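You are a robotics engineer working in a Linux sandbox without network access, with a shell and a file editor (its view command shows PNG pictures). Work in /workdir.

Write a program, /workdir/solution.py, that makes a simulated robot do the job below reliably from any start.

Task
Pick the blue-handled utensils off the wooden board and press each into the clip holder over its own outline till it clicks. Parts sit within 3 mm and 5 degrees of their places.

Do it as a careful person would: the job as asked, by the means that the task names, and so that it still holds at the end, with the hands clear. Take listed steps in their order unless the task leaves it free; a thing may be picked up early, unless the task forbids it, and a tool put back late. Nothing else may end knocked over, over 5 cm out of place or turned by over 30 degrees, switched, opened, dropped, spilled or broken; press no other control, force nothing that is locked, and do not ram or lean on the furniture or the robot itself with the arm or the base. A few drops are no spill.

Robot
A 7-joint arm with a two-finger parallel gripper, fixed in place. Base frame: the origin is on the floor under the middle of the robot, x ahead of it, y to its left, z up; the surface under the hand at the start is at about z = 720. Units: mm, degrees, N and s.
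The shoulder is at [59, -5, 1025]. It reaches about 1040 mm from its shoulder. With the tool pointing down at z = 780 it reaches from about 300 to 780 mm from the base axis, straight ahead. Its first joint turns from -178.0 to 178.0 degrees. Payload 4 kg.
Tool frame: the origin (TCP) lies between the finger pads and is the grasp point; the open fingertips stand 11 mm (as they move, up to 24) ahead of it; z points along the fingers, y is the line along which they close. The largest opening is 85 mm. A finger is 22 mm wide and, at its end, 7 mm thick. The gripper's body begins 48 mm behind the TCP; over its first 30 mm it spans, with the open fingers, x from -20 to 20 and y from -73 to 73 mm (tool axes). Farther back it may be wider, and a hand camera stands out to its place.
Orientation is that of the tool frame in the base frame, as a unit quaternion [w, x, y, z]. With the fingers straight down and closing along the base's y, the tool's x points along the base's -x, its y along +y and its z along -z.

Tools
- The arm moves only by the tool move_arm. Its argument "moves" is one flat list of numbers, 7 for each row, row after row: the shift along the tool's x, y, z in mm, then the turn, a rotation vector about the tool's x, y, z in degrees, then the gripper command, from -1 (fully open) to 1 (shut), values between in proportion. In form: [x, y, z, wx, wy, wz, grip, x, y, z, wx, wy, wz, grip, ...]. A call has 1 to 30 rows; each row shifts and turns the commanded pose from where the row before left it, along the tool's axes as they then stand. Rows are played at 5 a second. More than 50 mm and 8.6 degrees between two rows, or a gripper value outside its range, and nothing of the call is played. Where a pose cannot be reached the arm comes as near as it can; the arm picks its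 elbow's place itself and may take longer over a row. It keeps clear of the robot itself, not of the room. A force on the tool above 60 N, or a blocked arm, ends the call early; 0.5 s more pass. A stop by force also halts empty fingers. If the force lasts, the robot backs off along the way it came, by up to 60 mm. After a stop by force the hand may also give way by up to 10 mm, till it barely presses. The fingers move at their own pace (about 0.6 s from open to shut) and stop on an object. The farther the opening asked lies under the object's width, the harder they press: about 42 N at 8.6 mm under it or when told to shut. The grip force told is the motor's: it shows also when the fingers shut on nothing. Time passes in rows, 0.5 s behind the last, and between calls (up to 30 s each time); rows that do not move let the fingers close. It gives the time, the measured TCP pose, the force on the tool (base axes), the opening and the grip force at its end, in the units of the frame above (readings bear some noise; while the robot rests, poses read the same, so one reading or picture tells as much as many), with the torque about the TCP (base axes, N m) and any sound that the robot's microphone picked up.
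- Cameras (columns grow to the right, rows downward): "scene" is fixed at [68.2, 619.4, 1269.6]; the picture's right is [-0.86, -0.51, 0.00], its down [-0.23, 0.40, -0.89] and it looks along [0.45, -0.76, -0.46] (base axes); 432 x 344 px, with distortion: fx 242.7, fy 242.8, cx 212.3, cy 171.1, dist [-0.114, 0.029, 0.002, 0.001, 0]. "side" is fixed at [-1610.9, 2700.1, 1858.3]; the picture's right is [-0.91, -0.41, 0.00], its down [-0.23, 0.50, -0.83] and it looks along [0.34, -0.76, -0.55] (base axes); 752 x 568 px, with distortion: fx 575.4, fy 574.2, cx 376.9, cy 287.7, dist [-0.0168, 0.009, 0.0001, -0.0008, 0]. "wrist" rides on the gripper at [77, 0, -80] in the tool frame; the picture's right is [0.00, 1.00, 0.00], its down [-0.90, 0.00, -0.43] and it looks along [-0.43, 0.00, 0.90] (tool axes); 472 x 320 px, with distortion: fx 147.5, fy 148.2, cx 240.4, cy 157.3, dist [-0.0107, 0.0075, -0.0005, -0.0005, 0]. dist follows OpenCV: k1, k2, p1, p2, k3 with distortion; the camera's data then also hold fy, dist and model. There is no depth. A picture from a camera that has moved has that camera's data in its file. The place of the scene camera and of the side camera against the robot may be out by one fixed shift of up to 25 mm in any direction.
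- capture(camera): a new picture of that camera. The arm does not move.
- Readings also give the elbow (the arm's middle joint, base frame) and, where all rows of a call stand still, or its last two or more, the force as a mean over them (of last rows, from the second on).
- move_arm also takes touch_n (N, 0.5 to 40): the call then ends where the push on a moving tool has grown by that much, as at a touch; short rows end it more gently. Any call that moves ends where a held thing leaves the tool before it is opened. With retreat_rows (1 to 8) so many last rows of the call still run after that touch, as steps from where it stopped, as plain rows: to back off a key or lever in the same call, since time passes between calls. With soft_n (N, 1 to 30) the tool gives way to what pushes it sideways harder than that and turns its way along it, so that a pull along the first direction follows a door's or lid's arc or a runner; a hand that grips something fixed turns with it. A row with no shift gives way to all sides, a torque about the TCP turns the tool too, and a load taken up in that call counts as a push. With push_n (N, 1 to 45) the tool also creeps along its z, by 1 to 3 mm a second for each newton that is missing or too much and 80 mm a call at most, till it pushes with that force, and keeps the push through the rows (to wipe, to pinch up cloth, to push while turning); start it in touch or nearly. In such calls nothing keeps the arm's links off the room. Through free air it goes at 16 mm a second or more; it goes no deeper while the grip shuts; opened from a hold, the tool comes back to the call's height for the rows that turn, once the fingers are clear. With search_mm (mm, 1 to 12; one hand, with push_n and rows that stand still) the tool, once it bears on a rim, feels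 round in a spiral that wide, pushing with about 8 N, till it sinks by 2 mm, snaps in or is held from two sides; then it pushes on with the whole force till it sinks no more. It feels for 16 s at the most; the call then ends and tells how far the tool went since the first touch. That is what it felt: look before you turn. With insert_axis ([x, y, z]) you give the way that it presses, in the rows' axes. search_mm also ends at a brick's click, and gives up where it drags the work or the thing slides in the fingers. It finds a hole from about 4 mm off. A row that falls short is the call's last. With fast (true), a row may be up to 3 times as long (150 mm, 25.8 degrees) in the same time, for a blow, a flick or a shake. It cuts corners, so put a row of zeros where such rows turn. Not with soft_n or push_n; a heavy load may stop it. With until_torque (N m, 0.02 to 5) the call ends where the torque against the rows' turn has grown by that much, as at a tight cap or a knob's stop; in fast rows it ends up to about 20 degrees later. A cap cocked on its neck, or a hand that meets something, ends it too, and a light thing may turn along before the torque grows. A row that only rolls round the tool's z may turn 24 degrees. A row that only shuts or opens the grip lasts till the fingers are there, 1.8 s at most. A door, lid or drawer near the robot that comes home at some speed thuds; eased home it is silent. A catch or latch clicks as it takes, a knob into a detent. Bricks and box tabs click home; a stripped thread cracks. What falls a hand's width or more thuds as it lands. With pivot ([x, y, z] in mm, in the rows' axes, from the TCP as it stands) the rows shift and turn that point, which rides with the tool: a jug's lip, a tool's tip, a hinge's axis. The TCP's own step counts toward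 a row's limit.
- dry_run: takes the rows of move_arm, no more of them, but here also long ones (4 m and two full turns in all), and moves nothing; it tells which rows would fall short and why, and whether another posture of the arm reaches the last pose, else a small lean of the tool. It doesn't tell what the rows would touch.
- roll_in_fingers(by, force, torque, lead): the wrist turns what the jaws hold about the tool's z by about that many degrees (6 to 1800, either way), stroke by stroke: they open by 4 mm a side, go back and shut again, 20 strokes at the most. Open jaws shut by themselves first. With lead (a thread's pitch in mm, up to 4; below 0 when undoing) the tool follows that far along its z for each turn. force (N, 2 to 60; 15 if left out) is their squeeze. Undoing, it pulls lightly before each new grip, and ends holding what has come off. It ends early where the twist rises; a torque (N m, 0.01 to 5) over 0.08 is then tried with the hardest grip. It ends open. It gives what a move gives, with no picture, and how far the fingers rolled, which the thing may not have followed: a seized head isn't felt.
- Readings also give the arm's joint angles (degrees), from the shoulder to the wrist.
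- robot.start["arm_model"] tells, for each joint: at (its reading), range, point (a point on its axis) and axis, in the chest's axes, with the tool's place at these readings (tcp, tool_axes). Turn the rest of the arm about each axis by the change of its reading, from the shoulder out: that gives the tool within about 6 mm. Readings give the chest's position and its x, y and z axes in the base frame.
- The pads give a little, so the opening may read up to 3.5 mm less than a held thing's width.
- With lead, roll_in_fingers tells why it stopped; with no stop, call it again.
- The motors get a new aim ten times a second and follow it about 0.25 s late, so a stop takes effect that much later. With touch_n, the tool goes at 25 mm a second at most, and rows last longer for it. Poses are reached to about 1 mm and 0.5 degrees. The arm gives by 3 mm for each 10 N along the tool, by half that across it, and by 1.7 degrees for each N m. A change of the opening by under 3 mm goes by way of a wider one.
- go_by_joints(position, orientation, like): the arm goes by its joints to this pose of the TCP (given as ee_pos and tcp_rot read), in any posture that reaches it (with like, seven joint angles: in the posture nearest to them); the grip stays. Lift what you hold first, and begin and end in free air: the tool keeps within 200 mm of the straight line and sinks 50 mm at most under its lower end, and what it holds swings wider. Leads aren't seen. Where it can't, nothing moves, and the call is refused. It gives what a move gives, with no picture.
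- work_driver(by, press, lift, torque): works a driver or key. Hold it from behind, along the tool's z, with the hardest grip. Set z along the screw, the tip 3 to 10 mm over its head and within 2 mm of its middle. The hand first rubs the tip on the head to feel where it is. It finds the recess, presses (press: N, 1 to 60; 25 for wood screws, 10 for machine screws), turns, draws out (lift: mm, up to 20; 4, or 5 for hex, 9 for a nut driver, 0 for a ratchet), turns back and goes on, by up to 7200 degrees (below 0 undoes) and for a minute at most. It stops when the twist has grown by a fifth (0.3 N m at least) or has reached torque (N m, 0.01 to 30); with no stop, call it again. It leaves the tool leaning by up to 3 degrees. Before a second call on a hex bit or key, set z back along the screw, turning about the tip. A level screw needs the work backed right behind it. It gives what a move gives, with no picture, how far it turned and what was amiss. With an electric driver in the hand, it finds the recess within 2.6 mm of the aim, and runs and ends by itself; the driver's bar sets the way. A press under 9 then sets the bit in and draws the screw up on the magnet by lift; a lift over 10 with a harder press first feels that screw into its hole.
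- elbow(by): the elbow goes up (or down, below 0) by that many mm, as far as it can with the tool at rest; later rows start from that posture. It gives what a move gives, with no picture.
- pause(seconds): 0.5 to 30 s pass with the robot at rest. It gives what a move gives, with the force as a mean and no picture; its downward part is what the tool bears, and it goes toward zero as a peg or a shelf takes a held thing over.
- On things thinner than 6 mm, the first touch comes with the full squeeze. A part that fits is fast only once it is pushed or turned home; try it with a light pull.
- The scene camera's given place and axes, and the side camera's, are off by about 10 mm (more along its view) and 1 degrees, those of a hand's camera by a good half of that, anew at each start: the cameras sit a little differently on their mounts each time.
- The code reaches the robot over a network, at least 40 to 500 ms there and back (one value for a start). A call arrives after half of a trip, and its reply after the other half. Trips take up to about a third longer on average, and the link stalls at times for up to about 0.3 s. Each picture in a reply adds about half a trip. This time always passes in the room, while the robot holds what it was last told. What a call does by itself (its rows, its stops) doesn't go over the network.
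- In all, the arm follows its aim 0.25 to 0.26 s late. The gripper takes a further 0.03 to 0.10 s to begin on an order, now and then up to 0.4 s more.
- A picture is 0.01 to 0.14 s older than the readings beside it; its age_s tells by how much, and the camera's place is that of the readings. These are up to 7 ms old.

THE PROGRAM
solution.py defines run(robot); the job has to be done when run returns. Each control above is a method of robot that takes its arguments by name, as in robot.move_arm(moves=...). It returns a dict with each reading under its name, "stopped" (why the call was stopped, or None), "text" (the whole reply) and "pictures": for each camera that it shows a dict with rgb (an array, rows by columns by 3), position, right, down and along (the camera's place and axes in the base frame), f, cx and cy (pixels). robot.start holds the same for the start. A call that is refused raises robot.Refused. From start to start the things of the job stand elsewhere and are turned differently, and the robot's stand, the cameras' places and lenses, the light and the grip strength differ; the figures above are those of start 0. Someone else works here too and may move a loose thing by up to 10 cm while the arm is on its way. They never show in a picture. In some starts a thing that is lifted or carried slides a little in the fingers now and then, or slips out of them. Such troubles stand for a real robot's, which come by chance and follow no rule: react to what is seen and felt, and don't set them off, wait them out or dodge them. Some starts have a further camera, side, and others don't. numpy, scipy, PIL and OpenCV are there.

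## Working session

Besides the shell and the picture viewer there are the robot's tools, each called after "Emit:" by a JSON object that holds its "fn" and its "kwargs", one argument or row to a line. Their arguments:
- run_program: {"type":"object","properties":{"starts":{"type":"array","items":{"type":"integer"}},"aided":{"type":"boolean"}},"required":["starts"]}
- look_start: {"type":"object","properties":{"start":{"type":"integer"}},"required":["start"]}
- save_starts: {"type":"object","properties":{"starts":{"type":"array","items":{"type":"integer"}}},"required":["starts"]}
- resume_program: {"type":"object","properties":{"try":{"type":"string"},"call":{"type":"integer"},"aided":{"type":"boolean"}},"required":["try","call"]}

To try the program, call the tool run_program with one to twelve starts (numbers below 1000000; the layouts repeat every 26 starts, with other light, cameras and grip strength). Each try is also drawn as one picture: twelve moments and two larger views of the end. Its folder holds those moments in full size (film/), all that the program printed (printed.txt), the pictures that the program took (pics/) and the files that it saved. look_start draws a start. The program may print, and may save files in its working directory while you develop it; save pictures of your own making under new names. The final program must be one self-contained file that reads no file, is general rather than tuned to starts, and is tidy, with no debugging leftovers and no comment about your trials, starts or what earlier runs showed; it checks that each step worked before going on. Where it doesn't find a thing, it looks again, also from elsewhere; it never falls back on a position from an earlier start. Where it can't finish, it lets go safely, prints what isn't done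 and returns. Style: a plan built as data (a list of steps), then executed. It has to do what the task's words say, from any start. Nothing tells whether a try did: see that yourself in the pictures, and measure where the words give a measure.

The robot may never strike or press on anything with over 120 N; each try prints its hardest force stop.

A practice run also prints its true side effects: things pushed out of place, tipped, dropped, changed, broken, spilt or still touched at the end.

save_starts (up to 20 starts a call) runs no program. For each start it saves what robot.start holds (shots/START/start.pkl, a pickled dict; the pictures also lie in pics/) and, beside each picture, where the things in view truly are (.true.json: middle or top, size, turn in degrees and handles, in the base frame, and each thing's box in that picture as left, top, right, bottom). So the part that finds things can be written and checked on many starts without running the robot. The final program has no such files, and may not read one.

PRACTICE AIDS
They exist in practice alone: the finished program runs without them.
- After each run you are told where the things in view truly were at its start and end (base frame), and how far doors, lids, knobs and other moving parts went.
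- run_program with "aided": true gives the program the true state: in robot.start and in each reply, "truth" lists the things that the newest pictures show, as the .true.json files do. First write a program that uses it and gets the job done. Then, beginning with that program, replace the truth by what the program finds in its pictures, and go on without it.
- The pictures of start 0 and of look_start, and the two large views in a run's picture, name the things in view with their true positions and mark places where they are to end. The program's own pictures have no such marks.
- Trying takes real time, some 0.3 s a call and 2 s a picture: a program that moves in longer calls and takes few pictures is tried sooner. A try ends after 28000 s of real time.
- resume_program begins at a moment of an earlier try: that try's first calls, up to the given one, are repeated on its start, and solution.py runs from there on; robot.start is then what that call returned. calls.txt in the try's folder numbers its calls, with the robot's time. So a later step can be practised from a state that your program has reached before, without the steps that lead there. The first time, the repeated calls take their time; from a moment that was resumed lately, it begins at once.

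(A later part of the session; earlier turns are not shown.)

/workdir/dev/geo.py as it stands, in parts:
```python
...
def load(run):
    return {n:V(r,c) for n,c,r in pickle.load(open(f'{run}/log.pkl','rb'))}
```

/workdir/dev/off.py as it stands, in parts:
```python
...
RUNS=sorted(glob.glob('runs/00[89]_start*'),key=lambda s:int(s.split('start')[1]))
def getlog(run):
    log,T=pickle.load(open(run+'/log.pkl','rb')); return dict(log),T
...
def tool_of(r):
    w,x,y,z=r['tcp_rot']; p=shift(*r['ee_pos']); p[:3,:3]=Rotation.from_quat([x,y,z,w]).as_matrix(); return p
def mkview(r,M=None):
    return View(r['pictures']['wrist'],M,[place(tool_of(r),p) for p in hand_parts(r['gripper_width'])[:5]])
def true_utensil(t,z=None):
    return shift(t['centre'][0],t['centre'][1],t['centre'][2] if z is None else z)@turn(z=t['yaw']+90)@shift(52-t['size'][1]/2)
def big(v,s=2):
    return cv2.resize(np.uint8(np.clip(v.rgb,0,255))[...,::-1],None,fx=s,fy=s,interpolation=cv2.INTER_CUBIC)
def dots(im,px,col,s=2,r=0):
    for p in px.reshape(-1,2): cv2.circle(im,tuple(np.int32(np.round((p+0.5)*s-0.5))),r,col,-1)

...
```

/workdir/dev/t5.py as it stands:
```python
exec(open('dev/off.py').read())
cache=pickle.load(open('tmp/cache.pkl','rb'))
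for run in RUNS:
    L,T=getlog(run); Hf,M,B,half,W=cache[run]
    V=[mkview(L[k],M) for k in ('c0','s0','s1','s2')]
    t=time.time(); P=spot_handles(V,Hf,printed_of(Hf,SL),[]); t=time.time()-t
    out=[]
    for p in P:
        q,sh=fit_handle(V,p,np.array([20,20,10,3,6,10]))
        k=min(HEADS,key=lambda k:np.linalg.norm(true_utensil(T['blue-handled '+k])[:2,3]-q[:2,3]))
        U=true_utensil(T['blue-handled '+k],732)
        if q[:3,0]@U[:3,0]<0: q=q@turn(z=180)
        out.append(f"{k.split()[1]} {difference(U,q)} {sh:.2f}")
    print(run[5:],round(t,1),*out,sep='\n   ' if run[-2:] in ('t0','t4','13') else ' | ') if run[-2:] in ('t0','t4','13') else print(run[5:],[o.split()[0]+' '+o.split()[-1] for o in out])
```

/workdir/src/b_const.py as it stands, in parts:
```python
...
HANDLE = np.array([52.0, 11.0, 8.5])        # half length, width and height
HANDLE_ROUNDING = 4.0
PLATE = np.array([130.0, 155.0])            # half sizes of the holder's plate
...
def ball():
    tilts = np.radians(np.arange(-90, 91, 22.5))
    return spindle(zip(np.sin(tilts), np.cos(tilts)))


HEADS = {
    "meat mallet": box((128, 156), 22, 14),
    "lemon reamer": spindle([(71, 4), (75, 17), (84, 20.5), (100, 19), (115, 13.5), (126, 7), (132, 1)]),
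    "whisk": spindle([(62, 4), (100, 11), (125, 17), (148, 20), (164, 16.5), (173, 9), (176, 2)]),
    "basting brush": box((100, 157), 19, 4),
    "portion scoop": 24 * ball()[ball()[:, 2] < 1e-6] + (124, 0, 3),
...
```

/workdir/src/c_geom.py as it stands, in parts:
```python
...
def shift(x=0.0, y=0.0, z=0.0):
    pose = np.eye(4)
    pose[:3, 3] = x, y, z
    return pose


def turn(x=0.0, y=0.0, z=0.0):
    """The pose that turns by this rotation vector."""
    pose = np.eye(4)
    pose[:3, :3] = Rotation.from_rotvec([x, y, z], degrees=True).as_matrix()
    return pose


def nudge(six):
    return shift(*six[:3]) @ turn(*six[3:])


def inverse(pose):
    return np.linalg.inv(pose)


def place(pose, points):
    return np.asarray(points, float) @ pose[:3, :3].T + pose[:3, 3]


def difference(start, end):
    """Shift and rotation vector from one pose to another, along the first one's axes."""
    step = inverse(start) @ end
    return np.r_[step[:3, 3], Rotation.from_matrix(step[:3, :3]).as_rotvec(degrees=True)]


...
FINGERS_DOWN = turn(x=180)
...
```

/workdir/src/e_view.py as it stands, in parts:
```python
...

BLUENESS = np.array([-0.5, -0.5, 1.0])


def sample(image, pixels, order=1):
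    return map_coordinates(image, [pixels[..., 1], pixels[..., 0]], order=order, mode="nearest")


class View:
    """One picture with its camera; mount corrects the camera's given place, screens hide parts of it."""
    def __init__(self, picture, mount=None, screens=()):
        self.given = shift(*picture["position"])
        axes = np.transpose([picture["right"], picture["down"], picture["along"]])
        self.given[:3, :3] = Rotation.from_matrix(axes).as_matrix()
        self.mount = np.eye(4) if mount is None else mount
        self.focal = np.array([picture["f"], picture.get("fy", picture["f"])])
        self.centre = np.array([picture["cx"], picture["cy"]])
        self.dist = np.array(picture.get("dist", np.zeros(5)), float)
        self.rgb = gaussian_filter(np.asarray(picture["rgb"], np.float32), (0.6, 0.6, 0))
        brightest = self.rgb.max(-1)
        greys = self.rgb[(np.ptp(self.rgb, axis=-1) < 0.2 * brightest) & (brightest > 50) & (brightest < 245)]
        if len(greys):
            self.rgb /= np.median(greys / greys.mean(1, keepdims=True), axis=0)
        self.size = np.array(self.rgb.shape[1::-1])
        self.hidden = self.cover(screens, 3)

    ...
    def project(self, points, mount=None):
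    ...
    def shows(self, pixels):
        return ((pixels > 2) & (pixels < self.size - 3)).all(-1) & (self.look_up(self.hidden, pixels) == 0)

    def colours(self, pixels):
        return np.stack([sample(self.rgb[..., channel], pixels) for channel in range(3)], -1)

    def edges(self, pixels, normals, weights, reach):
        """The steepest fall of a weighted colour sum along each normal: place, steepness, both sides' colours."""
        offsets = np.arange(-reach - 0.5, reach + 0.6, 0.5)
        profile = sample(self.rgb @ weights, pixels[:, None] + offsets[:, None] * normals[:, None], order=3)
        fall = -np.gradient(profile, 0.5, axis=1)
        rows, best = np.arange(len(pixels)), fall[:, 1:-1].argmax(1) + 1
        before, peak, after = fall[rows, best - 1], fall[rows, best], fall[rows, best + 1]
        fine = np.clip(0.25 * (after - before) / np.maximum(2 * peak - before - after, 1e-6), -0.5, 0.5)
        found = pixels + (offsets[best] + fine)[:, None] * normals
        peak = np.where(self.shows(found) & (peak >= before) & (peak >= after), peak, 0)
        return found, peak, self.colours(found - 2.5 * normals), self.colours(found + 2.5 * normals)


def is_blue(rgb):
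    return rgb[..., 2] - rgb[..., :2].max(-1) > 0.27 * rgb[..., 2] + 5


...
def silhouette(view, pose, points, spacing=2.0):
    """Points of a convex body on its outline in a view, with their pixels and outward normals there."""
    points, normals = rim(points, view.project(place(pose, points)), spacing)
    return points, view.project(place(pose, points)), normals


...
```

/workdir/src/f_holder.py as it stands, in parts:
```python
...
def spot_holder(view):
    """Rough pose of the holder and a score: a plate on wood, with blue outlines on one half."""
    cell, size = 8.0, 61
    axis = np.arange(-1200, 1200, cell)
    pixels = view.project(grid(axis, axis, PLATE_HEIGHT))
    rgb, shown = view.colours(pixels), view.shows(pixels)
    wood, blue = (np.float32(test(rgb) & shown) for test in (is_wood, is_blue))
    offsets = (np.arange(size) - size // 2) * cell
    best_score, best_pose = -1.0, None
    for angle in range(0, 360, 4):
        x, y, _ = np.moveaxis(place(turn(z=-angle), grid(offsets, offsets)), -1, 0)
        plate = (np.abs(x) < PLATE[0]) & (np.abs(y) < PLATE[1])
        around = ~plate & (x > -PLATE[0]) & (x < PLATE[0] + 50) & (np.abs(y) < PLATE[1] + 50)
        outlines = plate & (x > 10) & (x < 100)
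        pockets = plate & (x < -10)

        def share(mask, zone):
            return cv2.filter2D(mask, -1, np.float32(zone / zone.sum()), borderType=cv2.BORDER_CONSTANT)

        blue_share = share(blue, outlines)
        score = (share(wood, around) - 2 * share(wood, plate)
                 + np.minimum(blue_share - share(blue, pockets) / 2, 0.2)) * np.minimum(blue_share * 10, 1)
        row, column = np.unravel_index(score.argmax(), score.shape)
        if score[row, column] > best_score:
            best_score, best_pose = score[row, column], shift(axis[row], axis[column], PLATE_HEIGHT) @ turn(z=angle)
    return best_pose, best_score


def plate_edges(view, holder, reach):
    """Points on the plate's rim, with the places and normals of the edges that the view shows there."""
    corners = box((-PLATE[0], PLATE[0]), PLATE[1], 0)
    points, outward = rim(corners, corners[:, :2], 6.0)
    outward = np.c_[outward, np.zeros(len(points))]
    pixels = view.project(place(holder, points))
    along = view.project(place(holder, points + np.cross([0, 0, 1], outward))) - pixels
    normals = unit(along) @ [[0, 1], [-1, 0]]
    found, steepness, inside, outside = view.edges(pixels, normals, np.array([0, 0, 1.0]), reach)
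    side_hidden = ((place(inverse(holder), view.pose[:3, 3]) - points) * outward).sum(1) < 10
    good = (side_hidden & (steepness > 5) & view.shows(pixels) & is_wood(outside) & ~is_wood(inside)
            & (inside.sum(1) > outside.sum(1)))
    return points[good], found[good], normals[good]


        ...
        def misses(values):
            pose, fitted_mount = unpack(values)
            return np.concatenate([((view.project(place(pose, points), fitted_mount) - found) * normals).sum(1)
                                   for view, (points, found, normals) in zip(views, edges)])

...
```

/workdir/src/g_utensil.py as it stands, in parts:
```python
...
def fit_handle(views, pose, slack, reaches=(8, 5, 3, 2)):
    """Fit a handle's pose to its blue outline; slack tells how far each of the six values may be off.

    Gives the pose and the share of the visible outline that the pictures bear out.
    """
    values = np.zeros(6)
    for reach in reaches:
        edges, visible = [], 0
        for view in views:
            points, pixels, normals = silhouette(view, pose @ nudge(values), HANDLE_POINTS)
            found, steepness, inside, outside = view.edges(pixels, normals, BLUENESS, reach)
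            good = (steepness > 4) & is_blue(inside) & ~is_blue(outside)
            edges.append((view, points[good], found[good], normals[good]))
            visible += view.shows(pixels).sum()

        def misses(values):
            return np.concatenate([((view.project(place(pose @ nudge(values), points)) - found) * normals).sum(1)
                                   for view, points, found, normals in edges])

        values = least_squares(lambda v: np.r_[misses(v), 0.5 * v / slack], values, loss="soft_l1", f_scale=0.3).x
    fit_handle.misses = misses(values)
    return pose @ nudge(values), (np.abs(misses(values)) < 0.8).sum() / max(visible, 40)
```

```bash
cd /workdir; sed -i 's/k.split()\[1\]/k.split()[-1]/' dev/t5.py; python3 dev/t5.py
```

```text
008_start0
   3.9
   brush [ 0.7 -0.5  7.8  2.5  0.1 -0.1] 0.80
   mallet [ -0.7  -0.8  10.8 -13.4  -2.   -0.2] 0.97
   scoop [ -0.2   1.1  15.9 -47.   -4.9  -3.2] 0.52
   reamer [ 1.   0.3 13.5 12.3 -6.2  2.1] 0.83
   whisk [-34.8   0.6   8.7  -8.6   0.6  -0.6] 0.47
009_start1 ['whisk 0.74', 'brush 0.87', 'mallet 0.97', 'reamer 0.83', 'scoop 0.61']
009_start3 ['brush 0.78', 'whisk 0.71', 'scoop 0.67', 'reamer 0.85', 'mallet 0.92']
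008_start4
   3.6
   whisk [ 1.2 -0.1 11.4 11.4 -3.5  0.3] 0.72
   brush [ 0.8 -0.3  7.8  0.7  0.  -0. ] 0.80
   scoop [ -1.3   1.7  12.6 -37.9  -4.9  -2.9] 0.53
   mallet [ -0.2  -0.7  10.7 -10.4  -1.8  -0.1] 0.99
   reamer [-0.7 -0.5  1.3 10.2 -6.8  2.6] 0.87
   reamer [-0.7 -0.5  1.4 10.2 -6.8  2.6] 0.87
009_start5 ['brush 0.80', 'mallet 0.97', 'scoop 0.54', 'whisk 0.77', 'reamer 0.81']
009_start7 ['scoop 0.49', 'mallet 0.98', 'reamer 0.80', 'brush 0.87', 'whisk 0.59']
009_start8 ['whisk 0.71', 'brush 0.78', 'mallet 0.96', 'scoop 0.51', 'reamer 0.85']
009_start9 ['whisk 0.62', 'scoop 0.48', 'brush 0.83', 'mallet 0.96', 'reamer 0.84']
009_start10 ['brush 0.69', 'scoop 0.68', 'mallet 0.95', 'whisk 0.60', 'reamer 0.84']
008_start13
   3.6
   whisk [ 1.7 -1.9 13.4 45.7 -3.   1.5] 0.63
   mallet [ 0.8 -2.1 11.3 -0.2 -3.3 -0.1] 0.89
   scoop [  4.2   0.6   8.6 -33.4   2.   -0.4] 0.65
   reamer [ 1.3 -1.9  9.4 10.5  0.6  0.8] 0.96
   brush [  0.8  -1.    9.1 -14.9   0.1   0.4] 0.78
   reamer [ 1.2 -2.1  9.8 -9.4  1.   1.7] 0.92
009_start14 ['whisk 0.59', 'scoop 0.51', 'mallet 0.96', 'reamer 0.82', 'brush 0.57', 'brush 0.50']
009_start15 ['whisk 0.68', 'brush 0.86', 'scoop 0.66', 'mallet 0.94', 'reamer 0.71', 'reamer 0.71']
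```

```bash
cd /workdir; cat > dev/v4.py <<'EOF'
exec(open('dev/off.py').read())
cache=pickle.load(open('tmp/cache.pkl','rb'))
run=sys.argv[1]
L,T=getlog(run); Hf,M,B,half,W=cache[run]
rows=[]
for j in (0,1):
  ims=[]
  for k in HEADS:
    V=[mkview(L[f'u_{k.split()[-1]}_{i}'],M) for i in (0,1)]
    U=true_utensil(T['blue-handled '+k],742)
    q,sh=fit_handle(V,U,np.array([20,20,10,0.1,6,10])); 
    if j==0: print(k,difference(U,q),round(sh,2),np.round(fit_handle.misses.mean(),2),np.round(fit_handle.misses.std(),2))
    v=V[j]; im=big(v,3)
    dots(im,silhouette(v,q,HANDLE_POINTS)[1],(0,255,0),3); dots(im,silhouette(v,q,HEADS[k])[1],(0,0,255),3); dots(im,silhouette(v,q,NECKS[k])[1],(0,255,255),3)
    c=int(np.clip(v.project(place(q,[60,0,0]))[0]*3,140,1416-140)); ims.append(im[:560,c-140:c+140])
  rows.append(np.hstack(ims))
cv2.imwrite('tmp/a.png',np.vstack(rows))
EOF
python3 dev/v4.py runs/009_start1
```

```text
meat mallet [-1.8  0.9 -2.1  0.  -2.6 -0.1] 0.99 0.3 0.29
lemon reamer [-1.  -0.3  1.7 -0.  -7.5  0.5] 0.94 0.28 0.34
whisk [-0.1  0.7  0.5 -0.  -4.8 -0.1] 0.8 0.46 0.46
basting brush [-0.3  0.8 -2.6 -0.  -0.8 -0.1] 0.82 0.41 0.37
portion scoop [-0.7  0.9 -2.2 -0.  -1.3 -0. ] 0.79 0.41 0.36
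```

View /workdir/tmp/a.png

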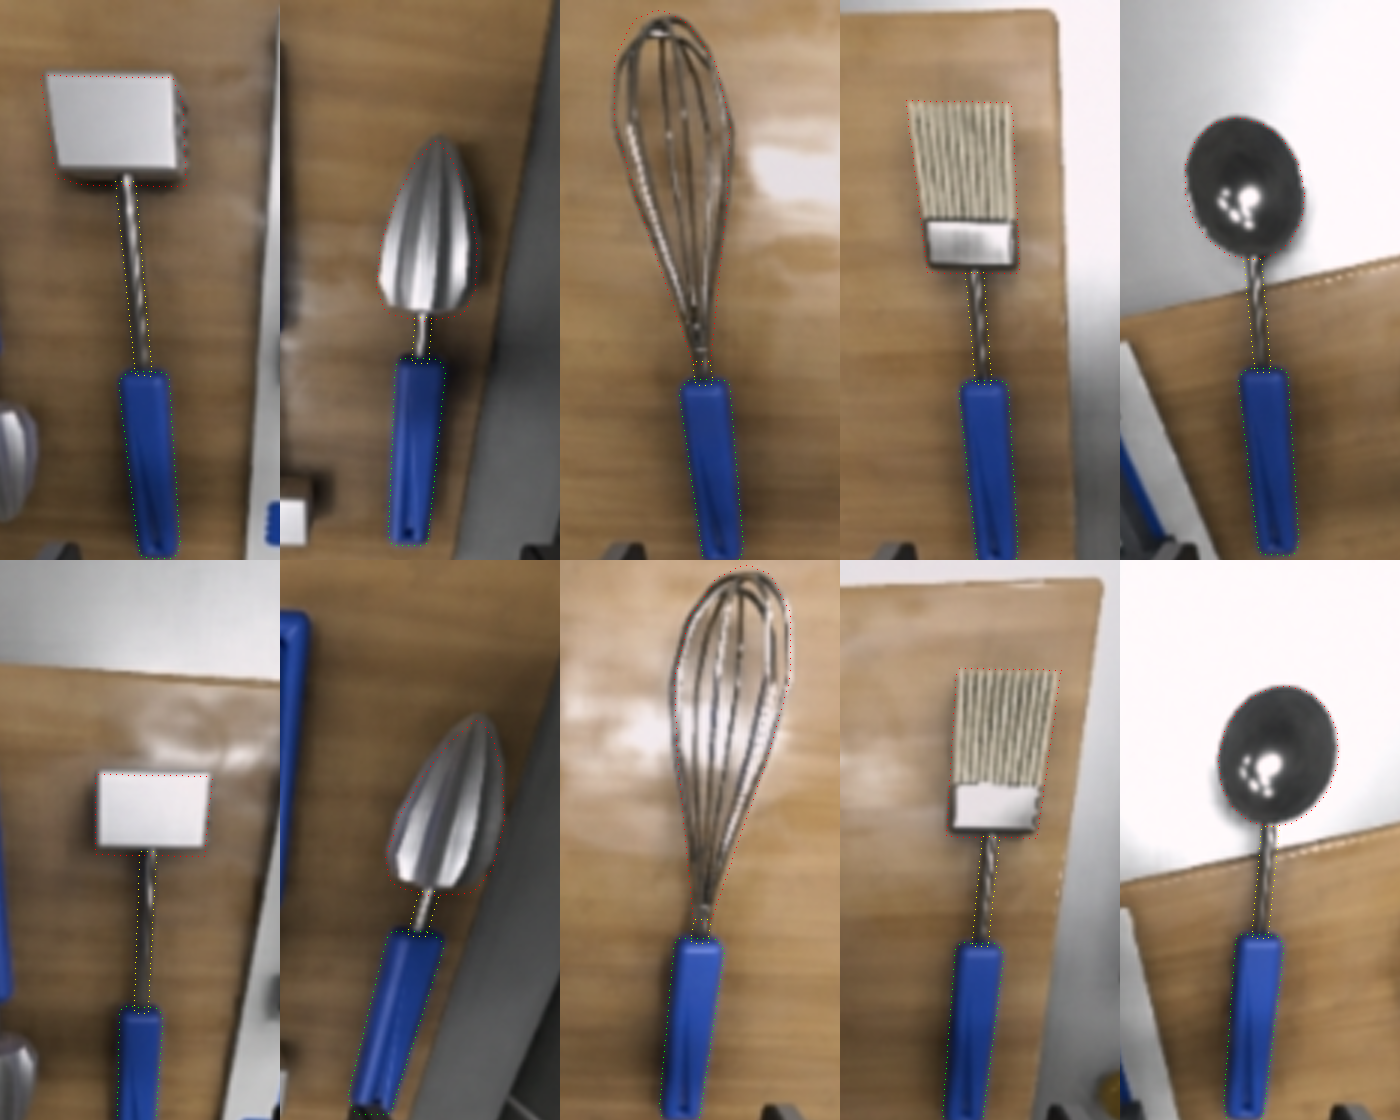

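```bash
cd /workdir; cat > dev/t6.py <<'EOF'
exec(open('dev/off.py').read())
cache=pickle.load(open('tmp/cache.pkl','rb'))
Bl=np.abs(ball()); SG=np.array(list(product((-1,1),repeat=3)))
def shape(p):
    h=p[:3]; r=p[3]
    P=np.vstack([s*(h-r+r*Bl) for s in SG])
    P[:,1]*=1+p[4]*P[:,0]/52; P[:,2]*=1+p[5]*P[:,0]/52
    return P
for run in RUNS[:12:2]:
    L,T=getlog(run); Hf,M,B,half,W=cache[run]
    S=[mkview(L[k],M) for k in ('c0','s0','s1','s2')]
    items=[]
    for k in HEADS:
        V=[mkview(L[f'u_{k.split()[-1]}_{i}'],M) for i in (0,1)]
        U=true_utensil(T['blue-handled '+k],742)
        q,sh=fit_handle(V,U,np.array([20,20,10,0.1,6,10])); items.append((q,V+S))
    x=np.r_[52,11,8.5,4,0,0,0,np.zeros(30)]
    for it in range(3):
        E=[]
        P=shape(x[:6])
        for i,(q,V) in enumerate(items):
            for v in V:
                pose=q@nudge(x[7+6*i:13+6*i]); flat=v.project(place(pose,P))
                hull=cv2.convexHull(flat.astype(np.float32),returnPoints=False)[:,0]
                Wt=np.zeros((len(P),len(hull))); Wt[hull,np.arange(len(hull))]=1
                w,n=rim(Wt,flat,2.0); pts=w@P[hull]; px=v.project(place(pose,pts))
                f,st,ins,outs=v.edges(px,n,BLUENESS,2); g=(st>4)&is_blue(ins)&~is_blue(outs)
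                E.append((i,v,w[g],hull,f[g],n[g]))
        def res(x):
            P=shape(x[:6]); Q=[q@nudge(x[7+6*i:13+6*i]) for i,(q,V) in enumerate(items)]
            return np.concatenate([((v.project(place(Q[i],w@P[h]))-f)*n).sum(1)-x[6] for i,v,w,h,f,n in E]+[x[10::6]*3])
        x=least_squares(res,x,loss='soft_l1',f_scale=0.3,x_scale='jac',max_nfev=8).x
    print(run[5:],np.round(x[:7],2).tolist(),round(res(x).std(),2),'z',[round((q@nudge(x[7+6*i:13+6*i]))[2,3],1) for i,(q,V) in enumerate(items)],'pitch',[round(np.degrees((q@nudge(x[7+6*i:13+6*i]))[2,0]),1) for i,(q,V) in enumerate(items)])
EOF
python3 dev/t6.py | sed 's/np.float64//g'
```

```text
008_start0 [52.29, 11.06, 8.82, 5.84, -0.0, 0.01, 0.33] 0.37 z [(743.0), (745.7), (741.8), (741.0), (744.2)] pitch [(1.8), (5.5), (0.8), (-0.2), (4.5)]
009_start3 [51.51, 10.47, 8.4, 5.29, 0.02, -0.03, 0.02] 0.41 z [(744.4), (745.7), (741.7), (739.9), (743.2)] pitch [(-3.6), (5.6), (0.3), (-0.1), (4.7)]
009_start5 [52.24, 11.14, 8.5, 5.25, 0.0, 0.03, 0.45] 0.41 z [(743.2), (746.6), (742.4), (740.7), (743.4)] pitch [(1.8), (5.0), (0.6), (-0.2), (4.1)]
009_start8 [52.27, 11.03, 8.44, 4.98, 0.01, -0.03, 0.41] 0.36 z [(742.9), (741.4), (743.9), (740.3), (743.9)] pitch [(1.9), (0.6), (3.9), (0.3), (4.5)]
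009_start10 [52.58, 11.59, 8.82, 5.71, 0.0, -0.01, 0.7] 0.43 z [(743.6), (746.8), (741.2), (739.4), (743.3)] pitch [(2.3), (5.4), (-0.3), (0.1), (3.8)]
009_start14 [52.19, 11.36, 8.4, 5.0, 0.01, 0.0, 0.59] 0.39 z [(743.6), (746.5), (744.2), (740.4), (744.0)] pitch [(2.0), (5.8), (3.5), (0.6), (4.2)]
```

```bash
cd /workdir; sed -i 's/HANDLE_ROUNDING = 4.0/HANDLE_ROUNDING = 5.0/' src/b_const.py; cat > dev/t7.py <<'EOF'
exec(open('dev/off.py').read())
cache=pickle.load(open('tmp/cache.pkl','rb'))
def mk(fn):
    def edges(self, pixels, normals, weights, reach):
        offsets = np.arange(-reach - 0.5, reach + 0.6, 0.5)
        profile = sample(fn(self.rgb), pixels[:, None] + offsets[:, None] * normals[:, None], order=3)
        fall = -np.gradient(profile, 0.5, axis=1)
        rows, best = np.arange(len(pixels)), fall[:, 1:-1].argmax(1) + 1
        before, peak, after = fall[rows, best - 1], fall[rows, best], fall[rows, best + 1]
        fine = np.clip(0.25 * (after - before) / np.maximum(2 * peak - before - after, 1e-6), -0.5, 0.5)
        found = pixels + (offsets[best] + fine)[:, None] * normals
        peak = np.where(self.shows(found) & (peak >= before) & (peak >= after), peak, 0)
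        return found, peak, self.colours(found - 2.5 * normals), self.colours(found + 2.5 * normals)
    return edges
variants={'plain':lambda c:c@BLUENESS,'lin':lambda c:(120*(c/120)**2.2)@BLUENESS,'norm':lambda c:100*(c@BLUENESS)/(c.mean(-1)+10),'log':lambda c:100*np.log(c+8)@BLUENESS,'sqrt':lambda c:20*np.sqrt(c)@BLUENESS,'b-g':lambda c:c@[0,-1,1.],'relu':lambda c:np.maximum(c@BLUENESS,0),'b-.7r':lambda c:c@[0.5,-1.5,1.]}
for name,fn in variants.items():
    View.edges=mk(fn); R=[]; D=[]
    for run in RUNS:
        if run.endswith('13'): continue
        L,T=getlog(run); Hf,M,B,half,W=cache[run]
        for k in HEADS:
            V=[mkview(L[f'u_{k.split()[-1]}_{i}'],M) for i in (0,1)]
            U=true_utensil(T['blue-handled '+k],742)
            q,sh=fit_handle(V,U,np.array([20,20,10,0.1,6,10]),(4,2,2)); m=fit_handle.misses
            R.append((m.mean(),m.std(),sh))
            if k=='basting brush' and -130<place(inverse(Hf),U[:3,3])[0]: D.append(difference(U,q))
    D=np.array(D)
    print(name,np.round(np.mean(R,0),2).tolist(),'brush',np.round(np.median(D,0),2).tolist(),np.round(1.48*np.median(np.abs(D-np.median(D,0)),0),2).tolist())
EOF
python3 dev/t7.py
```

```text
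plain [0.37, 0.41, 0.83] brush [0.15, -0.36, -1.53, -0.0, -0.64, 0.06] [0.76, 0.9, 1.01, 0.0, 0.39, 0.22]
lin [0.45, 0.68, 0.52] brush [-2.24, -0.38, -2.59, 0.01, -1.88, 0.13] [0.73, 1.2, 3.1, 0.01, 0.65, 0.15]
norm [0.27, 0.33, 0.91] brush [0.02, -0.28, -2.43, -0.0, -0.52, 0.07] [0.66, 0.79, 0.75, 0.0, 0.4, 0.25]
log [0.23, 0.32, 0.93] brush [0.18, -0.27, -2.13, -0.0, -0.47, 0.06] [0.67, 0.69, 0.59, 0.0, 0.49, 0.21]
sqrt [0.26, 0.31, 0.92] brush [0.23, -0.3, -1.81, -0.0, -0.51, 0.06] [0.7, 0.77, 0.67, 0.0, 0.54, 0.24]
b-g [0.34, 0.4, 0.85] brush [0.28, -0.35, -1.08, -0.0, -0.67, 0.05] [0.7, 0.84, 0.89, 0.0, 0.52, 0.22]
relu [0.45, 0.47, 0.77] brush [-0.32, -0.46, -2.88, -0.0, -0.89, 0.07] [0.64, 1.05, 1.26, 0.0, 0.49, 0.25]
b-.7r [0.29, 0.39, 0.87] brush [0.6, -0.34, -0.66, -0.01, -0.66, 0.06] [0.29, 0.63, 0.67, 0.01, 0.79, 0.16]
```

```bash
cd /workdir; python3 - <<'EOF'
s=open('src/e_view.py').read()
s=s.replace("BLUENESS = np.array([-0.5, -0.5, 1.0])\n\n\n","")
s=s.replace("        self.size = np.array(self.rgb.shape[1::-1])\n","        self.tones = np.log(self.rgb + 8)\n        self.size = np.array(self.rgb.shape[1::-1])\n")
s=s.replace('''    def edges(self, pixels, normals, weights, reach):
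        """The steepest fall of a weighted colour sum along each normal: place, steepness, both sides' colours."""''','''    def edges(self, image, pixels, normals, reach):
        """The image's steepest fall along each normal: its place, its steepness and both sides' colours."""''')
s=s.replace("sample(self.rgb @ weights, pixels","sample(image, pixels")
s=s.replace('''def sample(image, pixels, order=1):
    return map''','''def sample(image, pixels, order=1):
    if image.ndim == 3:
        return np.stack([sample(image[..., channel], pixels, order) for channel in range(3)], -1)
    return map''')
s=s.replace('''    def colours(self, pixels):
        return np.stack([sample(self.rgb[..., channel], pixels) for channel in range(3)], -1)

''','')
s=s.replace("self.colours(found - 2.5 * normals), self.colours(found + 2.5 * normals)","sample(self.rgb, found - 2.5 * normals), sample(self.rgb, found + 2.5 * normals)")
open('src/e_view.py','w').write(s)
s=open('src/f_holder.py').read()
s=s.replace("view.colours(pixels)","sample(view.rgb, pixels)").replace("view.edges(pixels, normals, np.array([0, 0, 1.0]), reach)","view.edges(view.rgb[..., 2], pixels, normals, reach)")
open('src/f_holder.py','w').write(s)
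s=open('src/g_utensil.py').read()
s=s.replace("view.edges(pixels, normals, BLUENESS, reach)","view.edges(view.tones @ (-0.5, -0.5, 1), pixels, normals, reach)").replace("steepness > 4","steepness > 0.05")
s+='''

def head_evidence(views, pose, kind):
    """How well the pictures show the outline of this kind of head, with nothing beyond it."""
    evidence = []
    for view, body in product(views, (HEADS[kind], NECKS[kind])):
        _, pixels, normals = silhouette(view, pose, body)
        shown = view.shows(pixels)
        tones = sample(view.tones, pixels[shown, None] + np.arange(-2, 7)[:, None] * normals[shown, None])
        contrast = np.minimum(np.linalg.norm(tones[:, 2:] - tones[:, :-2], axis=-1) / 0.35, 1)
        evidence.append(contrast[:, :3].max(1) - contrast[:, 5:].max(1))
    evidence = np.concatenate(evidence)
    return evidence.sum() / (len(evidence) + 20)


def read_head(views, handle, kind):
    """The evidence for this kind of head on a handle, and the utensil's pose that goes with it."""
    readings = []
    for pose in (handle, handle @ turn(z=180)):
        tries = [pose @ turn(y=pitch, z=yaw) for pitch, yaw in product((-3, 0, 3), (-1.5, 0, 1.5))]
        readings.append((max(head_evidence(views, one, kind) for one in tries), pose))
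    read_head.both=[r[0] for r in readings]
    return max(readings, key=lambda reading: reading[0])
'''
open('src/g_utensil.py','w').write(s)
EOF
cat > dev/t8.py <<'EOF'
exec(open('dev/off.py').read())
cache=pickle.load(open('tmp/cache.pkl','rb'))
for run in RUNS:
    L,T=getlog(run); Hf,M,B,half,W=cache[run]
    S=[mkview(L[k],M) for k in ('c0','s0','s1','s2')]
    out=[]
    for mode in (0,1):
      for k in HEADS:
        V=[mkview(L[f'u_{k.split()[-1]}_{i}'],M) for i in (0,1)] if mode else S
        U=true_utensil(T['blue-handled '+k],742)
        q,sh=fit_handle(V,U,np.array([20,20,10,0.5,6,10]))
        sc={}
        for kk in HEADS:
            read_head(V,q,kk); sc[kk,0],sc[kk,1]=read_head.both
        t=sc.pop((k,0)); b=max(sc,key=sc.get)
        out.append(f"{100*t:.0f}/{100*sc[b]:.0f}{b[0].split()[-1][0]}{'-' if b[1] else ''}({100*sh:.0f})")
      out.append('|')
    print(run[9:],*out)
EOF
time python3 dev/t8.py
```

```text
start0 38/31s(98) 41/15b(90) 0/4m-(96) 33/28w(76) 43/30b(68) | 47/31b(98) 39/16b(95) 43/44m(93) 49/30s(99) 44/22b(76) |
start1 44/36b(100) 40/18b(96) 51/32b(75) 37/30w(94) 53/36b(79) | 52/31b(99) 51/18w(98) 60/26b(100) 60/36s(100) 62/32b(100) |
start3 40/37s(98) 43/18b(95) 57/29m(79) 35/27w(81) 49/32b(69) | 55/28b(100) 47/19b(95) 60/35b(100) 53/34s(100) 52/23b(81) |
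start4 40/35s(99) 43/18s(92) 40/25b(74) 31/28w(80) 39/28b(74) | 46/32b(100) 48/18b(74) 56/24b(99) 42/29s(100) 46/22b(81) |
start5 40/32b(100) 42/16b(89) 51/26m(64) 32/29w(75) 44/32b(64) | 46/29b(99) 45/16b(94) 56/28b(100) 60/33s(99) 49/23b(78) |
start7 42/33s(99) 40/17b(96) 49/34b(90) 47/36s(90) 35/32b(74) | 47/31b(100) 44/16b(96) 69/31b(90) 55/38s(96) 52/24b(84) |
start8 41/31b(99) 37/15w-(92) 41/34b(78) 36/31w(78) 51/35b(68) | 48/32b(94) 46/22b(93) 57/28b(98) 56/34s(100) 51/22b(81) |
start9 42/35s(98) 38/17b(91) 38/27b(94) 44/36w(77) 47/34b(65) | 46/31b(99) 43/15b(90) 56/27b(100) 65/31s(88) 46/22b(76) |
start10 43/35s(100) 40/17b(93) 64/40s(76) 39/30w(82) 53/34b(69) | 46/34b(99) 42/18b(97) 67/29b(100) 49/32s(91) 57/27b(93) |
start13 43/32b(95) 34/18w(97) 44/29b(81) 39/30s(91) 49/37b(80) | 51/30b(97) 47/17w(93) 54/26b(100) 54/27s(95) 59/28b(94) |
start14 42/33s(99) 38/18b(92) 44/28b(84) 34/31s(70) 47/31b(73) | 47/35b(100) 42/16b(91) 57/26b(99) 58/39s(67) 49/23b(80) |
start15 43/32b(97) 36/25b(78) 34/26b(82) 38/27w(76) 48/35b(71) | 50/33b(99) 35/12m(95) 55/27b(100) 47/34s(99) 50/23b(87) |
real	1m24.436s
user	1m19.182s
sys	0m0.385s
```

```bash
cd /workdir; cat > dev/t9.py <<'EOF'
exec(open('dev/off.py').read())
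cache=pickle.load(open('tmp/cache.pkl','rb'))
data=[]
for run in RUNS:
    L,T=getlog(run); Hf,M,B,half,W=cache[run]
    S=[mkview(L[k],M) for k in ('c0','s0','s1','s2')]
    for mode in (0,1):
      for k in HEADS:
        if run.endswith('t0') and k=='whisk': continue
        V=[mkview(L[f'u_{k.split()[-1]}_{i}'],M) for i in (0,1)] if mode else S
        U=true_utensil(T['blue-handled '+k],742)
        q,sh=fit_handle(V,U,np.array([20,20,10,0.5,6,10]))
        D={}
        for kk in HEADS:
          for d in (0,1):
            for pitch,yaw in product((-3,0,3),(-1.5,0,1.5)):
              for bi,body in enumerate((HEADS[kk],NECKS[kk])):
                out=[]
                for vi,v in enumerate(V):
                    pts,px,n=silhouette(v,q@turn(z=180*d)@turn(y=pitch,z=yaw),body); sh=v.shows(px)
                    scale=148/np.linalg.norm(place(q@turn(z=180*d),body.mean(0))-v.pose[:3,3])
                    out.append((scale,np.float16(sample(v.tones,px[sh,None]+np.arange(-3,8)[:,None]*n[sh,None]))))
                D[kk,d,pitch,yaw,bi]=out
        data.append((run[9:],mode,k,D))
pickle.dump(data,open('tmp/prof.pkl','wb'))
EOF
python3 dev/t9.py; ls -la tmp/prof.pkl; grep -h whisk runs/008_start0/*.txt | head -5; ls runs/008_start0
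```

```text
-rw-r--r-- 1 agent agent 137667282 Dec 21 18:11 tmp/prof.pkl
blue-handled whisk [  8.  65.  -0.  31.   0.  85. -11.] [-0.9  2.9  0.8  0.2 -0.1 -0.1]
blue-handled whisk [ 14.  66.  -0.  28.   0.  86. -18.] [ 0.3  4.5  1.4  0.1 -0.1 -0.1]
calls.txt
film
film.png
log.pkl
pics
printed.txt
solution.py
```

```bash
cd /workdir; cat > dev/t10.py <<'EOF'
exec(open('dev/off.py').read())
data=pickle.load(open('tmp/prof.pkl','rb'))
def ev(name,f,wn=0.0,p=2):
    R={0:[],1:[]}
    for run,mode,k,D in data:
        def one(key):
            num=den=0
            for scale,t in D[key]:
                e=f(np.float32(t)); w=scale**p; num+=w*e.sum(); den+=w*len(e)
            return num/(den+20*0.5**p)
        sc={(kk,d):max(one((kk,d,a,b,0))+(wn*one((kk,d,a,b,1)) if wn else 0) for a,b in product((-3,0,3),(-1.5,0,1.5))) for kk in HEADS for d in (0,1)}
        t=sc.pop((k,0)); b=max(sc,key=sc.get); R[mode].append((t-sc[b],t,sc[b],run,k.split()[-1],b[0].split()[-1],b[1]))
    for m in R:
        R[m].sort(); print(name,m,'median %.2f'%np.median([r[0] for r in R[m]]),'min true %.2f'%min(r[1] for r in R[m]),[(round(float(r[0]),2),*r[3:]) for r in R[m][:3]])
def con(t,c=0.35,g=2): return np.minimum(np.linalg.norm(t[:,g:]-t[:,:-g],axis=-1)/c,1)
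ev('head',lambda t:con(t)[:,1:4].max(1)-con(t)[:,6:].max(1))
ev('head.2',lambda t:con(t,.2)[:,1:4].max(1)-con(t,.2)[:,6:].max(1))
ev('head.5',lambda t:con(t,.5)[:,1:4].max(1)-con(t,.5)[:,6:].max(1))
ev('p4',lambda t:con(t)[:,1:4].max(1)-con(t)[:,6:].max(1),p=4)
ev('rim',lambda t:con(t)[:,1:3].max(1)-.5*con(t)[:,6:].max(1))
def chroma(t): return t-0.7*t.mean(-1,keepdims=True)
ev('chroma',lambda t:con(chroma(t),.15)[:,1:4].max(1)-con(chroma(t),.15)[:,6:].max(1))
ev('chroma2',lambda t:con(chroma(t),.15)[:,1:3].max(1)-con(chroma(t),.15)[:,5:8].max(1))
EOF
python3 dev/t10.py
```

```text
head 0 median 0.15 min true 0.15 [(-0.1, 'start8', 'brush', 'mallet', 0), (-0.08, 'start5', 'brush', 'mallet', 0), (-0.07, 'start4', 'brush', 'scoop', 1)]
head 1 median 0.31 min true 0.29 [(0.17, 'start14', 'mallet', 'brush', 0), (0.18, 'start15', 'reamer', 'brush', 0), (0.19, 'start10', 'mallet', 'brush', 0)]
head.2 0 median 0.10 min true 0.08 [(-0.13, 'start8', 'brush', 'mallet', 0), (-0.11, 'start5', 'brush', 'mallet', 0), (-0.11, 'start4', 'brush', 'whisk', 0)]
head.2 1 median 0.25 min true 0.20 [(0.06, 'start15', 'reamer', 'mallet', 0), (0.09, 'start10', 'mallet', 'scoop', 1), (0.1, 'start7', 'mallet', 'scoop', 1)]
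head.5 0 median 0.17 min true 0.16 [(-0.1, 'start4', 'brush', 'scoop', 1), (-0.06, 'start8', 'brush', 'mallet', 0), (-0.04, 'start5', 'brush', 'mallet', 0)]
head.5 1 median 0.31 min true 0.35 [(0.14, 'start0', 'brush', 'brush', 1), (0.17, 'start4', 'brush', 'brush', 1), (0.2, 'start14', 'mallet', 'brush', 0)]
p4 0 median 0.14 min true 0.14 [(-0.13, 'start8', 'brush', 'mallet', 0), (-0.1, 'start5', 'brush', 'mallet', 0), (-0.05, 'start4', 'brush', 'scoop', 1)]
p4 1 median 0.32 min true 0.29 [(0.15, 'start15', 'reamer', 'brush', 0), (0.18, 'start14', 'mallet', 'brush', 0), (0.2, 'start10', 'mallet', 'brush', 0)]
rim 0 median 0.17 min true 0.33 [(-0.05, 'start4', 'brush', 'scoop', 1), (-0.02, 'start1', 'brush', 'whisk', 0), (-0.02, 'start5', 'brush', 'whisk', 0)]
rim 1 median 0.32 min true 0.52 [(0.2, 'start0', 'brush', 'brush', 1), (0.2, 'start10', 'brush', 'scoop', 0), (0.21, 'start15', 'brush', 'scoop', 0)]
chroma 0 median 0.18 min true 0.16 [(-0.09, 'start8', 'brush', 'mallet', 0), (-0.07, 'start5', 'brush', 'mallet', 0), (-0.07, 'start3', 'mallet', 'brush', 0)]
chroma 1 median 0.35 min true 0.30 [(0.16, 'start15', 'reamer', 'brush', 0), (0.19, 'start0', 'reamer', 'brush', 0), (0.21, 'start9', 'reamer', 'brush', 0)]
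chroma2 0 median 0.16 min true 0.12 [(-0.07, 'start3', 'mallet', 'scoop', 0), (-0.04, 'start5', 'brush', 'mallet', 1), (-0.02, 'start0', 'brush', 'mallet', 1)]
chroma2 1 median 0.33 min true 0.20 [(0.11, 'start15', 'reamer', 'mallet', 0), (0.19, 'start0', 'reamer', 'brush', 0), (0.19, 'start3', 'reamer', 'brush', 0)]
```

```bash
cd /workdir; python3 - <<'EOF'
s=open('dev/t10.py').read()
s=s[:s.index("ev('head',")]+'''
def chroma(t,a): return t-a*t.mean(-1,keepdims=True)
ev('a',lambda t:con(chroma(t,.6),.25)[:,1:3].max(1)-.6*con(chroma(t,.6),.25)[:,6:].max(1))
ev('a+neck',lambda t:con(chroma(t,.6),.25)[:,1:3].max(1)-.6*con(chroma(t,.6),.25)[:,6:].max(1),wn=.3)
ev('b+neck',lambda t:con(chroma(t,.7),.2)[:,1:4].max(1)-.6*con(chroma(t,.7),.2)[:,6:].max(1),wn=.3)
ev('c+neck',lambda t:con(chroma(t,.7),.15)[:,1:3].max(1)-.5*con(chroma(t,.7),.15)[:,6:].mean(1),wn=.3)
'''
open('dev/t10.py','w').write(s)
EOF
python3 dev/t10.py
```

```text
a 0 median 0.16 min true 0.19 [(-0.06, 'start4', 'brush', 'scoop', 1), (-0.06, 'start0', 'brush', 'mallet', 1), (-0.04, 'start3', 'mallet', 'scoop', 0)]
a 1 median 0.33 min true 0.43 [(0.1, 'start0', 'brush', 'scoop', 1), (0.18, 'start13', 'whisk', 'scoop', 1), (0.19, 'start15', 'brush', 'scoop', 0)]
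a+neck 0 median 0.22 min true 0.34 [(-0.02, 'start3', 'mallet', 'scoop', 0), (0.01, 'start4', 'brush', 'scoop', 1), (0.01, 'start0', 'brush', 'mallet', 1)]
a+neck 1 median 0.37 min true 0.59 [(0.18, 'start0', 'brush', 'scoop', 0), (0.18, 'start15', 'brush', 'scoop', 0), (0.23, 'start13', 'whisk', 'scoop', 1)]
b+neck 0 median 0.20 min true 0.36 [(-0.06, 'start3', 'mallet', 'scoop', 0), (-0.03, 'start7', 'whisk', 'reamer', 1), (0.0, 'start4', 'brush', 'scoop', 1)]
b+neck 1 median 0.34 min true 0.64 [(0.18, 'start15', 'brush', 'scoop', 0), (0.18, 'start0', 'brush', 'scoop', 0), (0.24, 'start13', 'whisk', 'scoop', 1)]
c+neck 0 median 0.20 min true 0.43 [(-0.06, 'start3', 'mallet', 'scoop', 0), (-0.04, 'start7', 'whisk', 'reamer', 1), (0.05, 'start5', 'brush', 'whisk', 0)]
c+neck 1 median 0.36 min true 0.72 [(0.22, 'start15', 'brush', 'scoop', 0), (0.26, 'start0', 'brush', 'scoop', 0), (0.26, 'start10', 'brush', 'scoop', 0)]
```

```bash
cd /workdir; python3 - <<'EOF'
s=open('src/g_utensil.py').read()
i=s.index('def head_evidence')
s=s[:i]+'''def outline_evidence(views, pose, body):
    """How well the pictures show this body's outline, with a plain ground beyond it."""
    total, count = 0.0, 5.0
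    for view in views:
        _, pixels, normals = silhouette(view, pose, body)
        shown = view.shows(pixels)
        tones = sample(view.tones, pixels[shown, None] + np.arange(-2, 8)[:, None] * normals[shown, None])
        tones -= 0.7 * tones.mean(-1, keepdims=True)
        contrast = np.minimum(np.linalg.norm(tones[:, 2:] - tones[:, :-2], axis=-1) / 0.15, 1)
        weight = (view.focal[0] / np.linalg.norm(place(pose, body[0]) - view.pose[:3, 3])) ** 2
        total += weight * (contrast[:, :2].max(1) - 0.5 * contrast[:, 5:].mean(1)).sum()
        count += weight * shown.sum()
    return total / count


def read_head(views, handle, kind):
    """The evidence for this kind of head on a handle, and the utensil's pose that goes with it."""
    readings = []
    for pose in (handle, handle @ turn(z=180)):
        tries = [pose @ turn(y=pitch, z=yaw) for pitch, yaw in product((-3, 0, 3), (-1.5, 0, 1.5))]
        readings.append((max(outline_evidence(views, one, HEADS[kind])
                             + 0.3 * outline_evidence(views, one, NECKS[kind]) for one in tries), pose))
    return max(readings, key=lambda reading: reading[0])
'''
open('src/g_utensil.py','w').write(s)
EOF
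cat > dev/t11.py <<'EOF'
exec(open('dev/off.py').read())
log=pickle.load(open('runs/006_start11/log.pkl','rb'))
print(log[3][2].keys())
ims=[]
for n,c,r in log[2:]:
    if n in('p5','p7'): continue
    v=mkview(r,shift(z=float(sys.argv[1]))); tool=tool_of(r)
    prior=shift(z=16)@FINGERS_DOWN if n!='p9' else inverse(tool)@(tool_of(log[-2][2])@shift(z=16)@FINGERS_DOWN)
    q,sh=fit_handle([v],tool@prior,np.array([15,3,6,.1,10,1]),(16,8,4,2))
    print(n,tool[:3,3],difference(tool@prior,q),round(sh,2),round(fit_handle.misses.mean(),2),round(fit_handle.misses.std(),2))
    im=big(v,2); px=silhouette(v,q,HANDLE_POINTS)[1]; dots(im,px[v.shows(px)],(0,255,0),2); ims.append(im[:,360:600])
cv2.imwrite('tmp/a.png',np.hstack(ims))
EOF
python3 dev/t11.py 0
```

```text
dict_keys(['stopped', 'text', 't', 'ee_pos', 'tcp_rot', 'contact_force', 'mean force', 'moment', 'gripper_width', 'grasp_force', 'joint angles', 'elbow', "joints allow a turn about the tool's z of", 'chest position', 'chest axes', 'truth', 'pictures', 'taken'])
p3 [569.2 323.6 767.6] [ -0.9  -2.  -13.9   0.   -3.9  -0.1] 0.93 0.08 0.43
p4 [566.4 324.1 756.1] [ 2.7 -4.2  0.1 -0.  -6.4  0.4] 0.69 0.0 0.52
p6 [566.7  69.7 818.3] [ 1.3 -4.1 -4.2 -0.  -2.9  0.3] 0.79 -0.01 0.42
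p8 [565.8  64.5 778.6] [ 1.9 -3.3 -1.6  0.  -2.3 -1.3] 0.77 -0.08 0.73
p9 [566.4  65.  820.9] [ 1.9 -4.  -5.4  0.   5.9 -0.3] 0.64 -0.33 0.87
```

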